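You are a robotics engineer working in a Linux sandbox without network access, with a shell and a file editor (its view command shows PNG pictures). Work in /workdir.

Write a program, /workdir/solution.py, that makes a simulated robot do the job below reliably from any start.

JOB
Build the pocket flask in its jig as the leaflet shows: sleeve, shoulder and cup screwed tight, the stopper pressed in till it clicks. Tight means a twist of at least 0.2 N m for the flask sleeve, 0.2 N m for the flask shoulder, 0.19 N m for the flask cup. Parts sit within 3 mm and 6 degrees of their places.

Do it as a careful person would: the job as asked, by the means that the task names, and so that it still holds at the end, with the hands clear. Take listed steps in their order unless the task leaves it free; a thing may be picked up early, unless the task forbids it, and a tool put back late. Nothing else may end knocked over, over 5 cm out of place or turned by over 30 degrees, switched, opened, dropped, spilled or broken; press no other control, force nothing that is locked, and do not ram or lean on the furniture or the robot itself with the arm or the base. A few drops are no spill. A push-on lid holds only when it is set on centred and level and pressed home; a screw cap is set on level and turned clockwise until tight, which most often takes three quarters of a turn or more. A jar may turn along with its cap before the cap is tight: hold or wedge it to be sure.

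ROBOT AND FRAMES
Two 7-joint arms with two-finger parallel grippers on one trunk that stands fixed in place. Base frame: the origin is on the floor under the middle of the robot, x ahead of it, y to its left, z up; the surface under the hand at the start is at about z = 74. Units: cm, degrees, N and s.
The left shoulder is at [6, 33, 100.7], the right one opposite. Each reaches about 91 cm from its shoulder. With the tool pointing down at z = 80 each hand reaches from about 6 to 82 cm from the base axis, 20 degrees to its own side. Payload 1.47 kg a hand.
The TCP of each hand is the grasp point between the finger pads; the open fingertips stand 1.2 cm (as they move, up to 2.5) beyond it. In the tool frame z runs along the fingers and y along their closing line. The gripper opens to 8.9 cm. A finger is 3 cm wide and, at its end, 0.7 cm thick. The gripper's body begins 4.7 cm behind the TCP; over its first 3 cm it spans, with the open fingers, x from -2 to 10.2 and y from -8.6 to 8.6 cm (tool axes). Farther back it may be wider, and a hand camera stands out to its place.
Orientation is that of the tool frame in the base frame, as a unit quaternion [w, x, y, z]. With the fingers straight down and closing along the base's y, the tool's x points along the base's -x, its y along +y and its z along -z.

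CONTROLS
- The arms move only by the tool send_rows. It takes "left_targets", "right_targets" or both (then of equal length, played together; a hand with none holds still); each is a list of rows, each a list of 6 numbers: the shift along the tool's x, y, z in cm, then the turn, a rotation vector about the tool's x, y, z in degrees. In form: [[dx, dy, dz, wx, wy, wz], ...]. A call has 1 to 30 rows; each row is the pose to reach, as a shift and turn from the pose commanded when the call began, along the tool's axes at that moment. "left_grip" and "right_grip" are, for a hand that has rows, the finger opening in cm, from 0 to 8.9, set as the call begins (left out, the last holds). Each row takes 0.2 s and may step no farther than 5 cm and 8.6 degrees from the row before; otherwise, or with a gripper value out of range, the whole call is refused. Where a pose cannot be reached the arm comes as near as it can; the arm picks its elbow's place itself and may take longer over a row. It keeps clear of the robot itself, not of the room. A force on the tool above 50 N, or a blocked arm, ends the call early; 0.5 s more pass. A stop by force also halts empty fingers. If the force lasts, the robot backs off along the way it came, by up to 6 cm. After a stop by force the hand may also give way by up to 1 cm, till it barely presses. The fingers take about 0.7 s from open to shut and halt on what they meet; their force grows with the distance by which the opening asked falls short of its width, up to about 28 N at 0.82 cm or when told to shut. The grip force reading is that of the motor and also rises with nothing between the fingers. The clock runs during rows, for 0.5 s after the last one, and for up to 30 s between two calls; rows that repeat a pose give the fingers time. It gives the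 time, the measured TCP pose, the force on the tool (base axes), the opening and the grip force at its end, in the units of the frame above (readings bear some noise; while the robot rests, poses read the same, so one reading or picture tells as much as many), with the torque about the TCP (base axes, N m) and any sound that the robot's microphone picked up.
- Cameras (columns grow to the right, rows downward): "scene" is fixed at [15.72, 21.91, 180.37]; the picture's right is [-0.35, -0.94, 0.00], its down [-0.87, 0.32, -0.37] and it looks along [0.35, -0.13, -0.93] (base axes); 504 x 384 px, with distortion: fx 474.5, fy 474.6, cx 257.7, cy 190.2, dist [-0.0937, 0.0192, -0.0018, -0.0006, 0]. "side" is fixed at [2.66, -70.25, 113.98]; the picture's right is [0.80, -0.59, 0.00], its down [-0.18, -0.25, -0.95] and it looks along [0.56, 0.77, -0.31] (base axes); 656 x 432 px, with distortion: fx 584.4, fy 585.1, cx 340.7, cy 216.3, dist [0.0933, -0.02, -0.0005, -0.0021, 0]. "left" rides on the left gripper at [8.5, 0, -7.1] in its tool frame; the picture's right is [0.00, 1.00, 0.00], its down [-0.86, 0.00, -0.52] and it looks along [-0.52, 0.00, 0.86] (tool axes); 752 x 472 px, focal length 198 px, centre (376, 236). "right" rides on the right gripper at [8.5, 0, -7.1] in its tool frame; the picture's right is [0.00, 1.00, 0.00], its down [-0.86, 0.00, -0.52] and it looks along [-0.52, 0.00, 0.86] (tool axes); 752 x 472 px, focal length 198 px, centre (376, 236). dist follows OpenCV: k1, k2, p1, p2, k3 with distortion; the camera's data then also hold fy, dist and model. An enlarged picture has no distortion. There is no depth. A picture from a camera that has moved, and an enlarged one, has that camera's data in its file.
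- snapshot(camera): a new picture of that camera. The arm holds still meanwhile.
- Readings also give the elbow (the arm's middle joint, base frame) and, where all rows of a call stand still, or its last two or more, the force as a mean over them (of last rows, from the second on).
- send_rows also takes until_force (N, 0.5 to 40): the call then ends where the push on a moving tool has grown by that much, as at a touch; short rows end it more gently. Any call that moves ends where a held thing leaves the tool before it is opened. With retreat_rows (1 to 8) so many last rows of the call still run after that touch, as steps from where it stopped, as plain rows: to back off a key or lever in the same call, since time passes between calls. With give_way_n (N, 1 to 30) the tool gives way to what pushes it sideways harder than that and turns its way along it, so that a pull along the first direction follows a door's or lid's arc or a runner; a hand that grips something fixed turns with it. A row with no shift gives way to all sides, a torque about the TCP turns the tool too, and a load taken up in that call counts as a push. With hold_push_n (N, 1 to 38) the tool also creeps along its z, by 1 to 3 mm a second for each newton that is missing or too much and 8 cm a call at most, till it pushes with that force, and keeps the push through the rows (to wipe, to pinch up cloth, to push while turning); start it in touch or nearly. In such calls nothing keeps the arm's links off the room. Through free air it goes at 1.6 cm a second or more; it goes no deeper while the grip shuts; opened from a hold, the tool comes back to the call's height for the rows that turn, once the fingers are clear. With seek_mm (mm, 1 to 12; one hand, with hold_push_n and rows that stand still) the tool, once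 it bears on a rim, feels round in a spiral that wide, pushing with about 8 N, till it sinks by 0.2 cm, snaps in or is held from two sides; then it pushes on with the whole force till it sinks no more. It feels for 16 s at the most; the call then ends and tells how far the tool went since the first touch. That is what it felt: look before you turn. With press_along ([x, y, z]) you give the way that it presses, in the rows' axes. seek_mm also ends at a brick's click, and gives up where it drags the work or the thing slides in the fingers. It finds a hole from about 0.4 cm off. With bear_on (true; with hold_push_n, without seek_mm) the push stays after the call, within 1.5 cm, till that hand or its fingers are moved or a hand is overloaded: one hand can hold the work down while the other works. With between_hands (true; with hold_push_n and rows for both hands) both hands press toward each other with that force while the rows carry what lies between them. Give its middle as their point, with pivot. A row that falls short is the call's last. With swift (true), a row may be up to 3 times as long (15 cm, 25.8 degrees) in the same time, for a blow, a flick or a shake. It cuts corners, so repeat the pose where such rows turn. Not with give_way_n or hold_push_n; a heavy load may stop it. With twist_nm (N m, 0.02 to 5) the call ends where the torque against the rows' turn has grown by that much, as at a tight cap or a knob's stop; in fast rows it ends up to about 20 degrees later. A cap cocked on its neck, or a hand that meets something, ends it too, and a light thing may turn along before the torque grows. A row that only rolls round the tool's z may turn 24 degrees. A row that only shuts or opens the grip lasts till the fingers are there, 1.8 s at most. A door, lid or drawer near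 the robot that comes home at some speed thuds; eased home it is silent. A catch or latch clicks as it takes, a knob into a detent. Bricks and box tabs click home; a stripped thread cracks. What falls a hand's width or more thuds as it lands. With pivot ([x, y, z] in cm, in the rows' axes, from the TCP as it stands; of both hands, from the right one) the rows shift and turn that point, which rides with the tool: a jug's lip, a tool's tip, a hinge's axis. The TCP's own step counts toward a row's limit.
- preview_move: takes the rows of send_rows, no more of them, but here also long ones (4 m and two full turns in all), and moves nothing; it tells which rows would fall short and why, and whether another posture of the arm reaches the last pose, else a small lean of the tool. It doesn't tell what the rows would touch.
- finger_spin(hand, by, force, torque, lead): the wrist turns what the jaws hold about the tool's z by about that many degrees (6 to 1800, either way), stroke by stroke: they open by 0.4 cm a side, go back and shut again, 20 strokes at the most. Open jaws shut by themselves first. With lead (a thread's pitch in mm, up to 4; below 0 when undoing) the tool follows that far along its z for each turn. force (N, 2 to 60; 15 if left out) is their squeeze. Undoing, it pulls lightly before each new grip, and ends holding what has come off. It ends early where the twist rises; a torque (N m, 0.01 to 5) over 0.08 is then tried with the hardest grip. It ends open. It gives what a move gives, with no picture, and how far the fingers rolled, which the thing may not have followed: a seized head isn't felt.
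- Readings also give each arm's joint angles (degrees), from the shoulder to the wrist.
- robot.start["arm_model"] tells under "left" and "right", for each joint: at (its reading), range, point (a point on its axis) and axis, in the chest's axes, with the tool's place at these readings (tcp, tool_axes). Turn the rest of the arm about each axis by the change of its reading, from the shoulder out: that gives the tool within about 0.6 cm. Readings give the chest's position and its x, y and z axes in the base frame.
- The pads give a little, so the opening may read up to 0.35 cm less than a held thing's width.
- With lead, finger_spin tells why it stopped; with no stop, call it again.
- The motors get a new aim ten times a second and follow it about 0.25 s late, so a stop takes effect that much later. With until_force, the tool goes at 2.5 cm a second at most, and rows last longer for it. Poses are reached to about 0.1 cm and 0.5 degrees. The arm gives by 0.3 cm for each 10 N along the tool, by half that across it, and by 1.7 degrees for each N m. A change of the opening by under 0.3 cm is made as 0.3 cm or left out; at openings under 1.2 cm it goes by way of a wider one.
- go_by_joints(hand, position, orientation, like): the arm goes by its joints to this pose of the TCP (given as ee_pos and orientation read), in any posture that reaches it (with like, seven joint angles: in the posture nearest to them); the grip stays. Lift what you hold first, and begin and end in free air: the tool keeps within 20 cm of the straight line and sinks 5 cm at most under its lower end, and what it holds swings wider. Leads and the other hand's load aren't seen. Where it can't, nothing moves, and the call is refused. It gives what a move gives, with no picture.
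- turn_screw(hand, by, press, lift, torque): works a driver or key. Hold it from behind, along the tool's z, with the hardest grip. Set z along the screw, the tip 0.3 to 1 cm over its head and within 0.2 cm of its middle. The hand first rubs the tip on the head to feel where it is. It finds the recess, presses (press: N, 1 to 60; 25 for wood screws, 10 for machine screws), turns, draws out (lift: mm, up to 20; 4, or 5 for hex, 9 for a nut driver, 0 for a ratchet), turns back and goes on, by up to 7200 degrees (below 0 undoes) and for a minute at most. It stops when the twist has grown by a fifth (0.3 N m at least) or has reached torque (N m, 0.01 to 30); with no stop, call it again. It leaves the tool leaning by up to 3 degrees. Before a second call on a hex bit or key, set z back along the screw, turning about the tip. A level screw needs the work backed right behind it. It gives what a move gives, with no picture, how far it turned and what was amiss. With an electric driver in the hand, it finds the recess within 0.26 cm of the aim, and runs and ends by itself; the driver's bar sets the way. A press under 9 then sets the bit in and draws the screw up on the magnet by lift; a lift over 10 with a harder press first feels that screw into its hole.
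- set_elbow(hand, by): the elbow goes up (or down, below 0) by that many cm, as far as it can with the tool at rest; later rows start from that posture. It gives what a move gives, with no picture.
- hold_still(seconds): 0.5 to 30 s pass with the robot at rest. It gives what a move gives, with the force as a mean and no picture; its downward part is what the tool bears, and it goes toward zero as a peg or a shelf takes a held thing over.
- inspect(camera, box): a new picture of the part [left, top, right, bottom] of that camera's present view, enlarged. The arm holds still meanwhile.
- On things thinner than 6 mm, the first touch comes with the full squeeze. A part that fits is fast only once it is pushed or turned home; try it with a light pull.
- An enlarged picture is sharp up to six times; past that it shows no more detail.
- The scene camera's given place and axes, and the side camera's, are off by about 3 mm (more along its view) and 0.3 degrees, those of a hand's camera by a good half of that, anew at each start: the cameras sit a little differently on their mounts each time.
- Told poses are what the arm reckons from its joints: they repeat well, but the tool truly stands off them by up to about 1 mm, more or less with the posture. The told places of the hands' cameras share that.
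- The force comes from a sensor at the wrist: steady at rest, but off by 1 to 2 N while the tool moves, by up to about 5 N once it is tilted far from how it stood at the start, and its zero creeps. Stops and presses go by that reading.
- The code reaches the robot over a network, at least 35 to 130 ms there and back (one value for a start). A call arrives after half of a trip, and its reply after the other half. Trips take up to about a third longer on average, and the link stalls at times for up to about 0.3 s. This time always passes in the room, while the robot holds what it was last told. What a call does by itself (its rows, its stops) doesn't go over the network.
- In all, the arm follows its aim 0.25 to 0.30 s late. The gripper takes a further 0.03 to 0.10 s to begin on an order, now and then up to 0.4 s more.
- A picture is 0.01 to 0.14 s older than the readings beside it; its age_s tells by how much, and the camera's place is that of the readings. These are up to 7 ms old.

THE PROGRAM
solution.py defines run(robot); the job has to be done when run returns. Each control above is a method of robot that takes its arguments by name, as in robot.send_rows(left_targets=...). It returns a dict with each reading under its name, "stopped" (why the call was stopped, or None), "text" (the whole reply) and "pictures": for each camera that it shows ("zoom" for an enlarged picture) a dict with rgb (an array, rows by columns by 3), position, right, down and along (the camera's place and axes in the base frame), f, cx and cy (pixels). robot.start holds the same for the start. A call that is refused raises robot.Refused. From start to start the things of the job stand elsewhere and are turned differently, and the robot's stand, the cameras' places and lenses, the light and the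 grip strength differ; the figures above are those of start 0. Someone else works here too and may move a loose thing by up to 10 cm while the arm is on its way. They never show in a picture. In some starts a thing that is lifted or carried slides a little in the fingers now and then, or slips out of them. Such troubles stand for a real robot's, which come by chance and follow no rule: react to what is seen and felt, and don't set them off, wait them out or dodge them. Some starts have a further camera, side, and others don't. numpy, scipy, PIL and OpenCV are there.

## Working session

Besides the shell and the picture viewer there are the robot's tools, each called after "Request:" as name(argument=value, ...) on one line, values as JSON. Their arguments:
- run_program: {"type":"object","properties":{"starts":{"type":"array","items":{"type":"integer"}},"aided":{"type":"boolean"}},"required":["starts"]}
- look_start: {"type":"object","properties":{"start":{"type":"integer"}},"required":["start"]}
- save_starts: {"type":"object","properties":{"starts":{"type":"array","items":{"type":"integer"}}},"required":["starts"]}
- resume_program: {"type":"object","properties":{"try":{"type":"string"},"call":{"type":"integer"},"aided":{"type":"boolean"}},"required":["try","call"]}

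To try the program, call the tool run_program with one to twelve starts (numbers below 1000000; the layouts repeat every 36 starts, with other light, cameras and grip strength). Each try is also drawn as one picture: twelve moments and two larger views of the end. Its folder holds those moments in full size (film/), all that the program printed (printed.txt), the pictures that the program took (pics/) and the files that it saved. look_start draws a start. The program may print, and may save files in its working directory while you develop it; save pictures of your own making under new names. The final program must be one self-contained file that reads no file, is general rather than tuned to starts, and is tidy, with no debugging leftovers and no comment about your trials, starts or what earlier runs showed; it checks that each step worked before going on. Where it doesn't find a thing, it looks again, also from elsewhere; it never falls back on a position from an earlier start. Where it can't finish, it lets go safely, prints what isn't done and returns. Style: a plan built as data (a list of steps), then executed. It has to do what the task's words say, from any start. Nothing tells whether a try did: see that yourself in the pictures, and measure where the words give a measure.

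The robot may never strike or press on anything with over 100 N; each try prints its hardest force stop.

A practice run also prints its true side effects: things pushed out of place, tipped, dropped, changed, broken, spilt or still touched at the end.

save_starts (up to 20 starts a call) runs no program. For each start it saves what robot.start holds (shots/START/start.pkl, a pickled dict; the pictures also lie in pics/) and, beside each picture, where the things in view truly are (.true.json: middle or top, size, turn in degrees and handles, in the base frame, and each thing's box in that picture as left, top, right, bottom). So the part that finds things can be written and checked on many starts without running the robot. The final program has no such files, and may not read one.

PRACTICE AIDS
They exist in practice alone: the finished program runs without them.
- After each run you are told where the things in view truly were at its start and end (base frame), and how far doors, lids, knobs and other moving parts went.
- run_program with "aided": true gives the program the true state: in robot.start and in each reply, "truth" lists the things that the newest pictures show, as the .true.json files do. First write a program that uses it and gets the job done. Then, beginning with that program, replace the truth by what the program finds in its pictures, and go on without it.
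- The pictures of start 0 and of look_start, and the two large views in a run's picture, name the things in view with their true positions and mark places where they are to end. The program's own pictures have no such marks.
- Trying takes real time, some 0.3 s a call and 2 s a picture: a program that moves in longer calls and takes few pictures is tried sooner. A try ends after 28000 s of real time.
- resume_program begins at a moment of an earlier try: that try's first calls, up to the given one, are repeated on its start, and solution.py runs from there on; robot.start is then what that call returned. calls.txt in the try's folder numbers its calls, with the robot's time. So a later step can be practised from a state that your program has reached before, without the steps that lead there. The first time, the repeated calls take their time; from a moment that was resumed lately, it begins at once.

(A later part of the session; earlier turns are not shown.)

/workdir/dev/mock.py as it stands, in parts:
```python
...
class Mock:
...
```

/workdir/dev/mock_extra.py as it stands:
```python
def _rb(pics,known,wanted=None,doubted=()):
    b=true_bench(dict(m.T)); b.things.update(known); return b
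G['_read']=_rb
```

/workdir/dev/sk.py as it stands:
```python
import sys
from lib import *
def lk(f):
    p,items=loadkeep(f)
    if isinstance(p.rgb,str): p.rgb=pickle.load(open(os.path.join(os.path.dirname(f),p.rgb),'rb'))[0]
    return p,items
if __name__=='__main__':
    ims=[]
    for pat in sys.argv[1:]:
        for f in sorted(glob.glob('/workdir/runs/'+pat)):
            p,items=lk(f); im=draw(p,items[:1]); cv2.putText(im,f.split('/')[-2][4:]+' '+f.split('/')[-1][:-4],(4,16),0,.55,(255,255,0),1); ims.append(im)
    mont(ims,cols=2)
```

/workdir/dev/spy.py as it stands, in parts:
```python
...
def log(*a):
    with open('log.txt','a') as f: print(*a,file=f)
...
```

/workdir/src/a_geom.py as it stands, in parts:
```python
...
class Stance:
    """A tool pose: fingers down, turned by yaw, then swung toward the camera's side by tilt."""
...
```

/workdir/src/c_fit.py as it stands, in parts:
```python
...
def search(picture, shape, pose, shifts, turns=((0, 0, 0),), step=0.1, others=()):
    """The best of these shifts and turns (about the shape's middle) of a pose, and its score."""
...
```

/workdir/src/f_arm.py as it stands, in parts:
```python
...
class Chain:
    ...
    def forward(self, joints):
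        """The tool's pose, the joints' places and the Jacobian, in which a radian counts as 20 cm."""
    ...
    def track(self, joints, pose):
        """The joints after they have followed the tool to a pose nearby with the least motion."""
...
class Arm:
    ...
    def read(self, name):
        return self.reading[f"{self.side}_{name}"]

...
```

```bash
cd /workdir && cat > dev/m12.py <<'EOF'
import sys,os,pickle,json,glob,time,numpy as np
args=sys.argv[1:]; sys.argv=sys.argv[:1]
exec(open('/workdir/dev/mock.py').read())
for n in range(36):
    m=Mock(n); o=f'{n:2d}'
    for h,a in m.arm.items():
        j0=m.j[h]; goal=Stance(np.array([46,33*a.sign,103.]),180-90*a.sign).pose
        j1=a.chain.track(np.array([0,-15,0,122,0,73,-90.]),goal)
        P=np.array([a.chain.forward(j0+t*(j1-j0))[0].p for t in np.linspace(0,1,21)])
        E=np.array([a.chain.forward(j0+t*(j1-j0))[1][3] for t in np.linspace(0,1,21)])
        L=P[0]+np.linspace(0,1,21)[:,None]*(P[-1]-P[0])
        o+=f'  | {P[0].round(0)} j123 {j0[:3].round(0)} dev {np.linalg.norm(P-L,axis=1).max():.1f} zmin {P[:,2].min():.0f} xmax {P[:,0].max():.0f} ymax {np.abs(P[:,1]).max():.0f} el {np.abs(E[0,1]):.0f}>{np.abs(E[:,1]).max():.0f}'
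    print(o)
EOF
python3 dev/m12.py
```

```text
 0  | [ 41.  22. 106.] j123 [ 37. -23. -16.] dev 0.6 zmin 103 xmax 46 ymax 33 el 38>38  | [ 43. -16. 102.] j123 [ 83. -22. -50.] dev 1.9 zmin 102 xmax 46 ymax 33 el 41>41
 1  | [ 43.  16. 101.] j123 [ 40. -13. -14.] dev 1.0 zmin 101 xmax 46 ymax 33 el 35>35  | [ 44. -15. 106.] j123 [ 86. -21. -51.] dev 1.9 zmin 103 xmax 46 ymax 33 el 41>41
 2  | [ 44.  13. 101.] j123 [ 40.  -9. -12.] dev 1.2 zmin 101 xmax 46 ymax 33 el 34>34  | [ 44. -33.  99.] j123 [ 72. -39. -58.] dev 4.9 zmin 99 xmax 46 ymax 34 el 50>50
 3  | [ 48.  23. 100.] j123 [ 32.  -8. -17.] dev 0.4 zmin 100 xmax 48 ymax 33 el 34>34  | [ 50. -23.  99.] j123 [ 75. -10. -59.] dev 0.8 zmin 99 xmax 50 ymax 33 el 36>37
 4  | [ 38.  10. 109.] j123 [ 44. -17.  -7.] dev 2.0 zmin 103 xmax 46 ymax 33 el 36>36  | [ 48. -23.  99.] j123 [ 76. -15. -58.] dev 1.4 zmin 99 xmax 48 ymax 33 el 39>39
 5  | [ 43.  16. 102.] j123 [ 40. -13. -14.] dev 0.9 zmin 102 xmax 46 ymax 33 el 35>35  | [ 40. -23. 108.] j123 [ 78. -36. -44.] dev 3.2 zmin 103 xmax 46 ymax 33 el 48>48
 6  | [ 36.  29. 109.] j123 [ 62. -46. -34.] dev 3.5 zmin 103 xmax 46 ymax 33 el 50>50  | [ 45. -11. 105.] j123 [36. -7. -6.] dev 1.5 zmin 103 xmax 47 ymax 33 el 33>33
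 7  | [25. 56. 98.] j123 [-37. -37. -11.] dev 4.0 zmin 98 xmax 46 ymax 56 el 26>33  | [ 44. -13. 104.] j123 [ 60. -11. -30.] dev 1.2 zmin 103 xmax 46 ymax 33 el 35>35
 8  | [ 43.  17. 107.] j123 [ 39. -15. -14.] dev 0.9 zmin 103 xmax 46 ymax 33 el 36>36  | [ 44. -13. 105.] j123 [ 47.  -9. -18.] dev 1.3 zmin 103 xmax 47 ymax 33 el 34>34
 9  | [ 42.  20. 105.] j123 [ 85. -35. -49.] dev 3.3 zmin 103 xmax 46 ymax 33 el 47>47  | [ 45. -10. 104.] j123 [31. -5. -1.] dev 1.6 zmin 103 xmax 47 ymax 33 el 32>33
10  | [ 44.  30. 105.] j123 [ 54. -26. -40.] dev 1.5 zmin 103 xmax 46 ymax 33 el 42>42  | [ 45. -12. 102.] j123 [ 41.  -8. -12.] dev 1.4 zmin 102 xmax 47 ymax 33 el 33>34
11  | [ 38.  10. 106.] j123 [ 44. -17.  -7.] dev 1.9 zmin 103 xmax 46 ymax 33 el 36>36  | [ 47. -35.  99.] j123 [ 75. -35. -64.] dev 5.1 zmin 99 xmax 47 ymax 36 el 48>48
12  | [ 40.  23. 104.] j123 [ 36. -26. -17.] dev 0.6 zmin 103 xmax 46 ymax 33 el 39>39  | [ 42. -19. 105.] j123 [ 82. -29. -49.] dev 2.5 zmin 103 xmax 46 ymax 33 el 45>45
13  | [ 44.  14. 102.] j123 [ 40. -11. -13.] dev 1.1 zmin 102 xmax 46 ymax 33 el 34>34  | [ 43. -18. 108.] j123 [ 83. -27. -48.] dev 2.4 zmin 103 xmax 46 ymax 33 el 44>44
14  | [ 41.  22. 107.] j123 [ 37. -23. -16.] dev 0.7 zmin 103 xmax 46 ymax 33 el 38>38  | [ 44. -15. 103.] j123 [ 83. -21. -50.] dev 1.8 zmin 103 xmax 46 ymax 33 el 41>41
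15  | [ 44.  13. 102.] j123 [ 43. -10. -15.] dev 1.2 zmin 102 xmax 46 ymax 33 el 34>34  | [ 48. -29. 103.] j123 [ 69. -20. -55.] dev 1.9 zmin 103 xmax 48 ymax 33 el 41>41
16  | [ 42.  20. 109.] j123 [ 38. -19. -14.] dev 0.8 zmin 103 xmax 46 ymax 33 el 37>37  | [ 44. -16. 102.] j123 [ 83. -22. -51.] dev 1.9 zmin 102 xmax 46 ymax 33 el 41>41
17  | [ 43.  16. 105.] j123 [ 40. -14. -14.] dev 0.9 zmin 103 xmax 46 ymax 33 el 35>35  | [ 42. -20. 102.] j123 [ 80. -31. -49.] dev 2.6 zmin 102 xmax 46 ymax 33 el 46>46
18  | [ 43.  16. 107.] j123 [ 40. -14. -14.] dev 0.9 zmin 103 xmax 46 ymax 33 el 35>35  | [ 41. -21. 108.] j123 [ 79. -33. -45.] dev 2.8 zmin 103 xmax 46 ymax 33 el 46>46
19  | [ 38.  27. 109.] j123 [ 52. -36. -29.] dev 1.9 zmin 103 xmax 46 ymax 33 el 45>45  | [ 44. -13. 105.] j123 [ 56. -10. -26.] dev 1.3 zmin 103 xmax 47 ymax 33 el 35>35
20  | [ 42.  20. 107.] j123 [ 38. -20. -15.] dev 0.7 zmin 103 xmax 46 ymax 33 el 37>37  | [ 54. -28.  98.] j123 [105. -29. -86.] dev 6.7 zmin 98 xmax 54 ymax 33 el 45>45
21  | [ 38.  10. 106.] j123 [ 44. -17.  -7.] dev 2.0 zmin 103 xmax 46 ymax 33 el 36>36  | [ 44. -24.  99.] j123 [ 85. -36. -58.] dev 4.4 zmin 99 xmax 46 ymax 33 el 48>48
22  | [ 38.  26. 107.] j123 [ 82. -48. -44.] dev 5.0 zmin 103 xmax 46 ymax 33 el 53>53  | [ 45. -11. 103.] j123 [30. -6. -1.] dev 1.5 zmin 103 xmax 47 ymax 33 el 32>33
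23  | [ 45.   9. 105.] j123 [29. -4.  2.] dev 1.8 zmin 103 xmax 47 ymax 33 el 31>33  | [ 48. -26.  98.] j123 [ 79. -19. -63.] dev 2.2 zmin 98 xmax 48 ymax 33 el 41>41
24  | [ 42.  20. 106.] j123 [ 26. -20.  -6.] dev 0.6 zmin 103 xmax 46 ymax 33 el 36>36  | [ 35. -61. 109.] j123 [-53. -15.   8.] dev 3.0 zmin 103 xmax 46 ymax 61 el 30>33
25  | [ 43.  17. 104.] j123 [ 40. -15. -14.] dev 0.9 zmin 103 xmax 46 ymax 33 el 36>36  | [ 39. -24. 109.] j123 [ 76. -40. -42.] dev 3.6 zmin 103 xmax 46 ymax 33 el 49>49
26  | [ 43.  18. 101.] j123 [ 39. -16. -15.] dev 0.8 zmin 101 xmax 46 ymax 33 el 36>36  | [ 42. -19. 104.] j123 [ 82. -31. -48.] dev 2.6 zmin 103 xmax 46 ymax 33 el 45>45
27  | [ 45.  12. 104.] j123 [ 52.  -9. -22.] dev 1.3 zmin 103 xmax 47 ymax 33 el 34>34  | [ 39. -25. 105.] j123 [ 74. -42. -43.] dev 3.5 zmin 103 xmax 46 ymax 33 el 50>50
28  | [ 45.  10. 100.] j123 [27. -4.  4.] dev 1.7 zmin 100 xmax 47 ymax 33 el 31>33  | [ 42. -20. 108.] j123 [ 81. -30. -46.] dev 2.6 zmin 103 xmax 46 ymax 33 el 45>45
29  | [ 37.  12. 108.] j123 [ 61. -22. -22.] dev 1.8 zmin 103 xmax 46 ymax 33 el 39>39  | [ 49. -30. 102.] j123 [ 72. -21. -59.] dev 2.2 zmin 102 xmax 49 ymax 33 el 42>42
30  | [ 42.  20. 107.] j123 [ 86. -33. -49.] dev 3.3 zmin 103 xmax 46 ymax 33 el 46>46  | [45. -9. 99.] j123 [25. -3.  6.] dev 1.8 zmin 99 xmax 47 ymax 33 el 31>33
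31  | [ 45.  10. 105.] j123 [28. -5.  3.] dev 1.7 zmin 103 xmax 47 ymax 33 el 32>33  | [ 40. -23. 103.] j123 [ 78. -37. -46.] dev 3.2 zmin 103 xmax 46 ymax 33 el 48>48
32  | [ 43.  17. 104.] j123 [ 40. -15. -14.] dev 0.8 zmin 103 xmax 46 ymax 33 el 36>36  | [ 36. -16. 109.] j123 [ 64. -30. -25.] dev 1.9 zmin 103 xmax 46 ymax 33 el 43>43
33  | [ 43.  16. 105.] j123 [ 40. -14. -14.] dev 0.9 zmin 103 xmax 46 ymax 33 el 35>35  | [ 41. -21. 109.] j123 [ 80. -32. -45.] dev 2.8 zmin 103 xmax 46 ymax 33 el 46>46
34  | [44. 14. 99.] j123 [ 40.  -9. -12.] dev 1.3 zmin 99 xmax 47 ymax 33 el 33>34  | [ 44. -26. 103.] j123 [ 92. -46. -59.] dev 6.7 zmin 103 xmax 46 ymax 33 el 52>52
35  | [ 41.  22. 109.] j123 [ 61. -27. -33.] dev 1.4 zmin 103 xmax 46 ymax 33 el 43>43  | [ 38.  -7. 106.] j123 [ 41. -12.  -2.] dev 2.3 zmin 103 xmax 46 ymax 33 el 34>34
```

```bash
cd /workdir/runs && python3 - <<'EOF'
import re,glob,collections
R=collections.defaultdict(list)
for f in sorted(glob.glob('023_*/log.txt')):
    part=None
    for l in open(f):
        m=re.search(r'\] way (\w+ \w+)',l)
        if m: part=m.group(1)
        m=re.search(r'\] (put|firm|seek|check|spin|press) (\d+ )?\[([^\]]*)\](.*)',l)
        if m:
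            v=[float(x) for x in m.group(3).split()]
            extra=''
            if m.group(1)=='check': extra=' t'+m.group(4).split()[0]+' m'+m.group(4).split()[1]
            if m.group(1)=='spin': extra=' '+m.group(4).split()[0]
            R[part,f[9:12]].append(f'{m.group(1)}({v[0]:.2f},{v[1]:.2f},{v[2]:.2f}{extra})')
parts=[]
for p,s in R:
    if p not in parts: parts.append(p)
for p in parts:
    print(p)
    for (q,s),v in R.items():
        if q==p: print('  ',s,*v)
EOF
```

```text
flask foot
   109 put(0.04,-0.10,1.94) firm(0.01,-0.04,1.17) check(0.01,-0.04,-0.06 t0.2 m0.88)
   110 put(-0.04,-0.01,1.94) firm(-0.03,0.00,1.91) seek(-0.05,0.02,1.16) check(-0.04,-0.01,-0.06 t0.4 m0.93)
   119 check(-0.27,0.24,-0.03 t2.7 m0.17) check(-0.60,0.01,2.32 t47.0 m0.29) put(0.11,0.00,3.16) firm(0.11,-0.01,3.15) seek(0.06,-0.05,3.10) check(0.20,1.30,-0.01 t36.5 m0.22) check(-0.28,-0.22,-0.08 t1.6 m0.17) put(0.07,0.05,1.88) firm(0.10,0.08,1.18) check(0.07,0.10,-0.06 t0.2 m0.9)
   120 put(0.01,-0.06,1.16) check(0.00,-0.05,-0.00 t0.1 m0.91)
   131 put(0.03,-0.07,1.17) check(0.04,-0.06,-0.02 t0.3 m0.86)
   137 put(-0.01,-0.05,1.95) firm(-0.04,-0.07,1.86) seek(-0.07,-0.09,1.25) check(-0.07,-0.01,-0.10 t0.5 m0.84)
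   138 put(0.03,-0.00,1.87) firm(0.05,0.01,1.17) check(0.01,0.05,-0.06 t0.3 m0.9)
   141 put(0.01,-0.01,1.17) check(0.05,-0.02,-0.04 t0.4 m0.89)
foot spring
   109 put(0.09,-0.11,3.53) check(0.12,-0.15,0.03 t1.7 m0.86)
   110 put(0.07,-0.07,3.46) check(0.01,-0.08,-0.11 t2.7 m0.9)
   119 put(0.02,-0.03,3.42) check(-0.05,-0.02,0.04 t2.0 m0.88)
   120 put(0.05,-0.03,3.40) check(-0.05,0.06,0.02 t1.5 m0.89)
   131 put(0.03,-0.03,3.41) check(0.03,-0.07,-0.08 t2.1 m0.94)
   137 put(0.04,0.02,3.50) check(0.06,-0.02,0.17 t1.9 m0.89)
   138 put(0.04,0.02,3.47) check(0.14,0.04,0.05 t1.6 m0.92)
   141 put(-0.00,-0.04,3.45) check(-0.03,-0.28,0.38 t0.6 m0.89)
liner cushion
   109 put(0.08,0.01,4.00) check(0.05,0.01,-0.04 t0.2 m0.91)
   110 put(-0.03,-0.05,4.29) firm(-0.05,-0.10,3.99) check(-0.01,-0.04,-0.00 t0.0 m0.97)
   119 put(0.11,0.04,4.26) firm(0.04,0.06,3.93) check(0.06,0.04,-0.04 t0.3 m0.93)
   120 put(0.03,0.08,4.31) firm(0.01,0.05,3.97) check(-0.01,0.02,0.00 t0.2 m0.95)
   131 check(-0.03,0.95,-0.24 t39.0 m0.67)
   137 put(0.03,-0.04,4.00) check(0.02,-0.02,-0.00 t0.3 m0.94)
   138 put(0.05,0.04,4.20) firm(0.08,0.06,3.92) check(-0.04,0.14,-0.06 t0.3 m0.96)
   141 put(-0.02,-0.10,4.30) firm(0.12,-0.06,3.98) check(0.11,-0.08,-0.01 t0.1 m0.95)
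glass liner
   109 put(-0.02,0.01,4.94) check(-0.05,-0.00,0.03 t0.1 m0.89)
   110 put(-0.01,0.00,4.88) check(-0.01,-0.01,0.01 t0.1 m0.82)
   119 put(0.05,-0.07,4.85) check(0.06,-0.02,0.03 t0.1 m0.82)
   120 put(0.02,-0.06,4.97) check(0.02,0.00,-0.04 t0.3 m0.82)
   137 check(1.51,0.36,1.20 t43.9 m0.3) check(-0.09,-0.37,0.66 t3.0 m0.09) put(0.05,-0.01,4.95) check(0.06,-0.03,0.08 t0.2 m0.84)
   138 put(-0.07,0.12,4.89) check(-0.07,0.14,-0.00 t0.4 m0.78)
   141 put(0.15,-0.02,4.95) check(0.12,-0.02,0.12 t0.1 m0.86)
spacer ring
   109 put(0.03,-0.01,14.67) check(0.03,-0.05,-0.00 t0.9 m0.81)
   110 put(-0.03,0.06,14.67) check(-0.00,0.07,-0.02 t0.4 m0.8)
   119 put(0.06,-0.02,14.70) check(0.06,-0.03,0.06 t0.1 m0.79)
   120 put(0.06,-0.20,14.73) check(-0.03,-0.13,0.05 t0.3 m0.78)
   137 put(0.08,-0.01,14.73) check(0.07,-0.08,0.06 t0.8 m0.82)
   138 put(-0.00,0.17,14.71) check(-0.10,0.12,0.07 t0.3 m0.78)
   141 put(0.24,-0.06,14.73) check(0.24,-0.01,0.09 t0.8 m0.75)
flask sleeve
   109 put(-0.04,0.01,4.29) firm(0.07,-0.03,4.28) seek(-0.04,0.07,4.27) put(-0.02,0.02,3.86) spin(-0.04,0.13,3.52 546.0) check(-0.04,0.01,-0.03 t0.6 m0.87)
   110 put(0.14,-0.38,15.79) firm(0.23,-0.42,6.20) seek(0.27,-0.51,3.96) spin(-0.05,0.16,3.53 546.0) check(0.01,-0.07,-0.05 t0.3 m0.82)
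   119 put(-0.01,0.00,3.85) spin(-0.04,0.02,3.40 530.0) check(0.00,0.06,-0.04 t0.4 m0.82)
   120 put(0.07,-0.08,6.07) firm(0.04,-0.06,3.90) spin(0.03,0.10,3.68 545.0) check(0.03,-0.07,-0.03 t0.1 m0.89)
   137 put(-0.02,0.02,3.90) spin(0.05,-0.10,3.58 514.0) check(-0.04,-0.03,-0.03 t0.4 m0.84)
   138 put(-0.05,-0.01,3.94) spin(-0.04,0.17,3.48 545.0) check(0.00,0.03,-0.02 t0.1 m0.88)
   141 put(-0.05,0.01,5.97) firm(-0.00,-0.04,3.88) spin(0.03,0.16,3.59 500.0) check(0.03,-0.01,-0.00 t0.4 m0.85)
neck seal
   109 put(-0.13,0.00,17.49) check(-0.27,-0.09,0.26 t11.1 m0.89) check(-0.07,-0.08,-0.01 t0.5 m0.88)
   110 put(0.06,-0.24,17.39) check(-0.05,-0.36,0.29 t14.4 m0.87) check(0.02,-0.14,0.00 t0.3 m0.89)
   119 check(-0.05,1.64,1.65 t10.0 m0.63) check(-0.06,0.49,-0.34 t1.0 m0.47) check(-0.13,0.09,0.58 t2.5 m0.5) check(0.03,0.36,-0.03 t1.7 m0.47) check(0.16,-0.28,-0.54 t1.6 m0.47) check(-0.26,0.37,-0.23 t0.8 m0.49) put(0.05,0.09,17.34) check(0.01,0.07,-0.01 t0.3 m0.88)
   120 put(0.08,-0.14,17.39) check(0.04,-0.12,0.02 t0.1 m0.95)
   137 put(0.03,0.04,17.45) check(0.06,-0.02,0.02 t0.4 m0.9)
   138 put(-0.12,0.16,17.44) check(-0.17,0.17,0.24 t9.3 m0.91) check(-0.01,0.06,0.05 t0.3 m0.9)
   141 put(-0.00,0.01,17.41) check(0.06,-0.08,0.26 t8.0 m0.79) check(0.03,0.00,0.06 t0.6 m0.92)
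flask shoulder
   109 check(-0.00,0.77,-0.18 t44.7 m0.26) check(0.05,0.20,-0.22 t0.6 m0.24) put(0.03,-0.01,16.60) spin(-0.04,0.04,16.10 543.0) check(0.05,0.02,-0.08 t0.5 m0.86)
   110 put(0.08,0.09,16.60) spin(-0.03,0.05,16.05 535.0) check(0.01,-0.08,-0.12 t0.5 m0.79)
   119 put(-0.00,-0.01,16.64) spin(-0.09,0.12,16.09 516.0) check(0.05,-0.05,-0.08 t0.4 m0.79)
   120 put(0.06,-0.04,16.63) spin(0.10,0.08,16.27 540.0) check(0.06,-0.05,-0.03 t0.3 m0.81)
   137 put(0.11,-0.07,16.67) spin(-0.05,0.07,16.14 548.0) check(0.01,-0.06,-0.06 t0.4 m0.8)
   138 put(-0.00,0.13,16.61) spin(0.00,0.11,16.11 527.0) check(-0.02,-0.04,-0.04 t0.3 m0.81)
   141 put(0.08,0.08,16.64) spin(-0.03,0.06,16.15 534.0) check(0.08,0.01,-0.04 t0.6 m0.81)
carrying ring
   109 put(0.07,0.05,17.86) check(0.08,0.09,0.02 t0.1 m0.66)
   110 put(0.07,-0.08,17.85) check(0.06,-0.09,-0.03 t2.0 m0.72)
   119 put(0.07,-0.06,17.87) check(0.09,-0.09,-0.03 t0.3 m0.75)
   120 put(0.06,0.12,19.25) firm(0.03,0.10,18.84) seek(-0.01,0.14,18.82) put(0.01,0.05,17.86) check(0.04,0.08,-0.14 t0.2 m0.66)
   137 put(-0.00,0.09,17.84) check(-0.00,0.09,-0.00 t0.4 m0.69)
   138 put(0.01,0.07,17.84) check(-0.01,0.07,-0.01 t3.1 m0.77)
   141 put(0.06,0.12,17.90) check(0.03,0.03,-0.07 t0.4 m0.74)
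flask stopper
   109 put(0.03,0.00,18.91) press(0.39,-0.17,18.79) check(0.09,0.00,-0.05 t0.0 m0.91)
   110 put(0.02,-0.03,18.89) press(0.24,0.05,18.75) check(0.11,-0.07,-0.02 t0.2 m0.88)
   119 put(-0.01,-0.06,18.97) press(0.22,0.23,18.82) check(-0.01,-0.06,-0.03 t0.2 m0.89)
   120 put(0.04,0.05,18.92) press(0.22,0.29,18.80) check(0.03,0.01,-0.03 t0.2 m0.91)
   137 check(0.26,0.59,0.16 t49.2 m0.4) check(0.25,0.04,-0.43 t3.3 m0.36) check(0.32,0.63,0.18 t48.7 m0.43) check(0.22,-0.24,-0.14 t0.5 m0.36) check(0.29,0.87,-0.04 t31.4 m0.51) check(0.14,0.18,-0.18 t8.8 m0.39) check(0.26,0.80,0.29 t43.2 m0.47) check(0.30,0.28,-0.64 t3.8 m0.39)
   138 put(-0.02,0.02,18.92) press(0.33,-0.11,18.78) check(-0.03,-0.04,-0.02 t0.1 m0.93)
   141 put(0.11,0.07,18.94) press(0.44,0.35,18.86) check(0.06,0.07,-0.03 t0.3 m0.88)
inner beaker
   109 put(0.12,0.05,19.45) check(0.10,0.08,0.08 t0.6 m0.95)
   110 put(-0.00,-0.03,19.38) check(-0.02,-0.08,0.02 t0.1 m0.85)
   119 put(0.06,0.10,19.40) check(0.10,0.13,0.02 t0.2 m0.99)
   120 put(0.07,0.01,19.40) check(0.10,-0.01,0.05 t0.2 m0.89)
   138 put(0.03,-0.10,19.42) check(0.04,-0.15,0.04 t0.3 m0.96)
   141 put(0.04,0.10,19.45) check(0.01,0.13,0.10 t0.2 m0.86)
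flask cup
   109 put(0.09,0.04,18.89) spin(-0.03,0.02,18.71 533.0) check(0.11,-0.01,-0.06 t0.5 m0.87)
   110 put(0.05,-0.05,18.82) spin(-0.06,0.02,18.42 533.0) check(0.12,0.02,-0.05 t0.4 m0.86)
   119 put(0.05,-0.08,18.85) spin(-0.14,0.02,18.40 540.0) check(0.12,0.03,-0.06 t0.3 m0.85)
   120 put(0.04,-0.02,18.87) spin(-0.15,0.08,18.49 531.0) check(0.08,0.02,-0.04 t0.1 m0.91)
   138 put(0.01,0.01,18.88) spin(0.00,-0.05,18.61 527.0) check(-0.00,-0.05,-0.04 t0.3 m0.96)
   141 put(0.03,0.14,18.89) spin(-0.02,0.00,18.63 548.0) check(0.11,0.09,-0.02 t0.2 m0.8)
```

```bash
cd /workdir && cat dev/sk2.py dev/sv.py; sed -n '/way flask stopper/,$p' runs/023_start137/log.txt | cut -c1-230 | head -40; ls runs/023_start137 | tail -50 | tr '\n' ' '
```

```text
from sk import *
ims=[]
for pat in sys.argv[1:]:
    for f in sorted(glob.glob('/workdir/runs/'+pat)):
        p,items=lk(f); a=draw(p,items[:1]); b=draw(p,[]); a[:,376:]=b[:,376:]; im=np.ascontiguousarray(a[:,126:626]); cv2.putText(im,f.split('/')[-2][9:]+' '+f.split('/')[-1][:-4],(4,16),0,.5,(255,255,0),1); ims.append(im)
mont(ims,cols=3)
from lib import *
def loadpics(f):
    L,extra=pickle.load(open(f,'rb')); out=[]
    for d in L:
        p=Picture.__new__(Picture); p.__dict__.update(d); p.tool=Pose(*d['tool']); p._slopes={}; out.append(p)
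    return out,extra
if __name__=='__main__':
    pics,T=loadpics(glob.glob('/workdir/runs/'+sys.argv[1])[0]); mont([p.rgb for p in pics],cols=2)
 [340 866s] way flask stopper right [  1.897   8.    260.    240.   ] [66.502 -1.031 92.9  ]
    fit k051_343_flask_stopper_sight_loose moved [-0.012 -0.037  0.   ] tilt 0.0 yaw 0.0 match 0.99
 [346 886s] grip 3.15 27.6 [0.52 0.11 0.47]
 [348 891s] TROUBLE flask stopper stopped in row 13 (right hand): the held thing left the tool; the commanded pose is now the measured one
    fit k052_352_flask_stopper_sight_on_jig moved [ 0.072 -0.363 -0.27 ] tilt 2.9 yaw 0.0 match 0.29
 [352 902s] check [0.264 0.594 0.162] 49.2 0.4
    fit k053_356_flask_stopper_sight_on_jig moved [ 0.227  0.245 -0.278] tilt 3.3 yaw -0.0 match 0.36
 [356 920s] check [ 0.253  0.044 -0.43 ] 3.3 0.36
SURVEY [66.502 -1.031] wall 53.6 rack -49.0 leaflet 19.5
    cup[ 46.4 -11.6  76. ] beake[76.6 -9.4 75.3] stopp[ 59.6 -13.8  75.3][ 0. -0. -1.]
    fit k054_392_flask_stopper_sight_loose moved [-0.066  0.039  0.   ] tilt 0.0 yaw 0.0 match 0.35
 [392 997s] TROUBLE flask stopper the flask stopper is not where it was seen
SURVEY [66.502 -1.031] wall 53.6 rack -49.0 leaflet 19.5
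    beake[76.6 -9.4 75.3] cup[ 46.4 -11.6  76. ] stopp[ 59.6 -13.8  75.3][ 0. -0. -1.]
    fit k055_428_flask_stopper_sight_loose moved [0.015 0.042 0.   ] tilt 0.0 yaw 0.0 match 0.30
 [428 1074s] TROUBLE flask stopper the flask stopper is not where it was seen
SURVEY [66.502 -1.031] wall 53.6 rack -49.0 leaflet 19.5
    beake[76.6 -9.4 75.3] cup[ 46.4 -11.6  76. ] stopp[ 59.6 -13.8  75.3][ 0. -0. -1.]
    fit k056_465_flask_stopper_sight_loose moved [ 0.    -0.013  0.   ] tilt 0.0 yaw 0.0 match 0.27
 [465 1152s] TROUBLE flask stopper the flask stopper is not where it was seen
SURVEY [66.502 -1.031] wall 53.6 rack -49.0 leaflet 19.5
    beake[76.6 -9.4 75.3] cup[ 46.4 -11.6  76. ]
 [498 1213s] TROUBLE flask stopper the flask stopper does not show
    fit k057_503_flask_stopper_sight_on_jig moved [-0.029 -0.245 -0.213] tilt 1.9 yaw -0.0 match 0.28
 [503 1233s] check [0.324 0.632 0.176] 48.7 0.43
    fit k058_507_flask_stopper_sight_on_jig moved [-0.039  0.     0.01 ] tilt 0.5 yaw -0.0 match 0.36
 [507 1251s] check [ 0.22  -0.245 -0.14 ] 0.5 0.36
SURVEY [66.502 -1.031] wall 53.6 rack -49.0 leaflet 19.5
    beake[76.6 -9.4 75.3] cup[ 46.4 -11.6  76. ]
 [538 1311s] TROUBLE flask stopper the flask stopper does not show
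    fit k059_543_flask_stopper_sight_on_jig moved [ 0.054 -0.396 -0.379] tilt 2.2 yaw 0.0 match 0.29
 [543 1330s] check [ 0.293  0.87  -0.037] 31.4 0.51
    fit k060_547_flask_stopper_sight_on_jig moved [ 0.321 -0.139 -0.014] tilt 8.8 yaw 0.2 match 0.39
 [547 1348s] check [ 0.136  0.184 -0.179] 8.8 0.39
SURVEY [66.502 -1.031] wall 53.8 rack -49.0 leaflet 19.5
    beake[76.6 -9.4 75.3] cup[ 46.4 -11.6  76. ]
 [580 1412s] TROUBLE flask stopper the flask stopper does not show
    fit k061_585_flask_stopper_sight_on_jig moved [ 0.051 -0.317 -0.255] tilt 1.9 yaw 0.0 match 0.29
 [585 1432s] check [0.257 0.798 0.295] 43.2 0.47
    fit k062_589_flask_stopper_sight_on_jig moved [ 0.136  0.568 -0.487] tilt 3.8 yaw 0.0 match 0.39
k036_266_flask_sleeve_sight_held.pkl k037_267_jig_sight_mark.pkl k038_282_flask_sleeve_sight_on_jig.pkl k039_287_neck_seal_sight_loose.pkl k040_293_neck_seal_sight_held.pkl k041_294_glass_liner_sight_mark.pkl k042_300_neck_seal_sight_on_jig.pkl k043_304_flask_shoulder_sight_loose.pkl k044_310_flask_shoulder_sight_held.pkl k045_311_flask_sleeve_sight_mark.pkl k046_323_flask_shoulder_sight_on_jig.pkl k047_327_carrying_ring_sight_loose.pkl k048_333_carrying_ring_sight_held.pkl k049_334_flask_shoulder_sight_mark.pkl k050_339_carrying_ring_sight_on_jig.pkl k051_343_flask_stopper_sight_loose.pkl k052_352_flask_stopper_sight_on_jig.pkl k053_356_flask_stopper_sight_on_jig.pkl k054_392_flask_stopper_sight_loose.pkl k055_428_flask_stopper_sight_loose.pkl k056_465_flask_stopper_sight_loose.pkl k057_503_flask_stopper_sight_on_jig.pkl k058_507_flask_stopper_sight_on_jig.pkl k059_543_flask_stopper_sight_on_jig.pkl k060_547_flask_stopper_sight_on_jig.pkl k061_585_flask_stopper_sight_on_jig.pkl k062_589_flask_stopper_sight_on_jig.pkl log.txt pics printed.txt side_122_foot_after.png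 side_138_spring_after.png side_156_cushion_after.png side_227_liner_after.png side_243_ring_after.png side_283_sleeve_after.png side_301_seal_after.png side_324_shoulder_after.png side_340_ring_after.png solution.py survey084.pkl survey203.pkl survey388.pkl survey425.pkl survey461.pkl survey498.pkl survey538.pkl survey580.pkl survey619.pkl trace.pkl 
```

```bash
cd /workdir/dev && python3 sk2.py '023_start137/k05[456]*' '023_start131/k*cushion_sight_on_jig*' '023_start120/k04[79]*'; sed -n '/way liner cushion/,$p' ../runs/023_start131/log.txt | cut -c1-200 | head -30
```

```text
 [89 238s] way liner cushion left [ 0.754  0.    70.    70.   ] [66.404 -1.056 78.   ]
    fit k016_093_liner_cushion_sight_loose moved [ 0.013 -0.04   0.   ] tilt 0.0 yaw 0.0 match 0.96
 [96 262s] grip 0.75 27.9 [-0.05  0.62 -0.07]
 [98 266s] TROUBLE liner cushion stopped in row 7 (left hand): the held thing left the tool; the commanded pose is now the measured one
    fit k017_102_liner_cushion_sight_on_jig moved [-0.043 -0.131 -0.232] tilt 2.2 yaw -0.0 match 0.30
 [102 281s] check [-0.034  0.951 -0.244] 39.0 0.67
 [102 281s] way liner cushion right [ 0.725  0.    80.    80.   ] [66.404 -1.056 78.   ]
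 [107 302s] grip 0.0 21.1 [-0.1   0.05 -0.11]
 [108 303s] TROUBLE liner cushion the fingers do not hold it as meant
 [108 303s] way liner cushion right [  0.725   0.    110.    110.   ] [66.404 -1.056 78.   ]
 [113 315s] grip 0.0 23.2 [ 0.39 -0.22  0.09]
 [114 317s] TROUBLE liner cushion the fingers do not hold it as meant
 [114 317s] way liner cushion right [  0.725   0.    170.    170.   ] [66.404 -1.056 78.   ]
 [119 329s] grip 0.0 23.0 [ 0.05  0.45 -0.29]
 [120 331s] TROUBLE liner cushion the fingers do not hold it as meant
 [120 331s] way liner cushion left [ 0.726  0.    30.    30.   ] [66.404 -1.056 78.   ]
 [126 354s] grip 0.0 23.2 [-0.05  1.09 -0.07]
 [127 355s] TROUBLE liner cushion the fingers do not hold it as meant
 [127 355s] way liner cushion right [  0.999   0.    140.    140.   ] [66.404 -1.056 78.   ]
 [133 379s] grip 0.0 23.0 [ 0.09  0.05 -0.01]
 [134 380s] TROUBLE liner cushion the fingers do not hold it as meant
 [134 380s] way liner cushion right [  1.892   0.    350.    350.   ] [66.404 -1.056 78.   ]
 [140 398s] grip 0.0 22.8 [ 0.06  0.01 -0.18]
 [141 400s] TROUBLE liner cushion the fingers do not hold it as meant
 [141 400s] way liner cushion right [  1.941   0.    240.    250.   ] [66.404 -1.056 78.   ]
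 [146 414s] grip 0.0 22.9 [-0.2   0.03 -0.05]
 [147 416s] TROUBLE liner cushion the fingers do not hold it as meant
END
```

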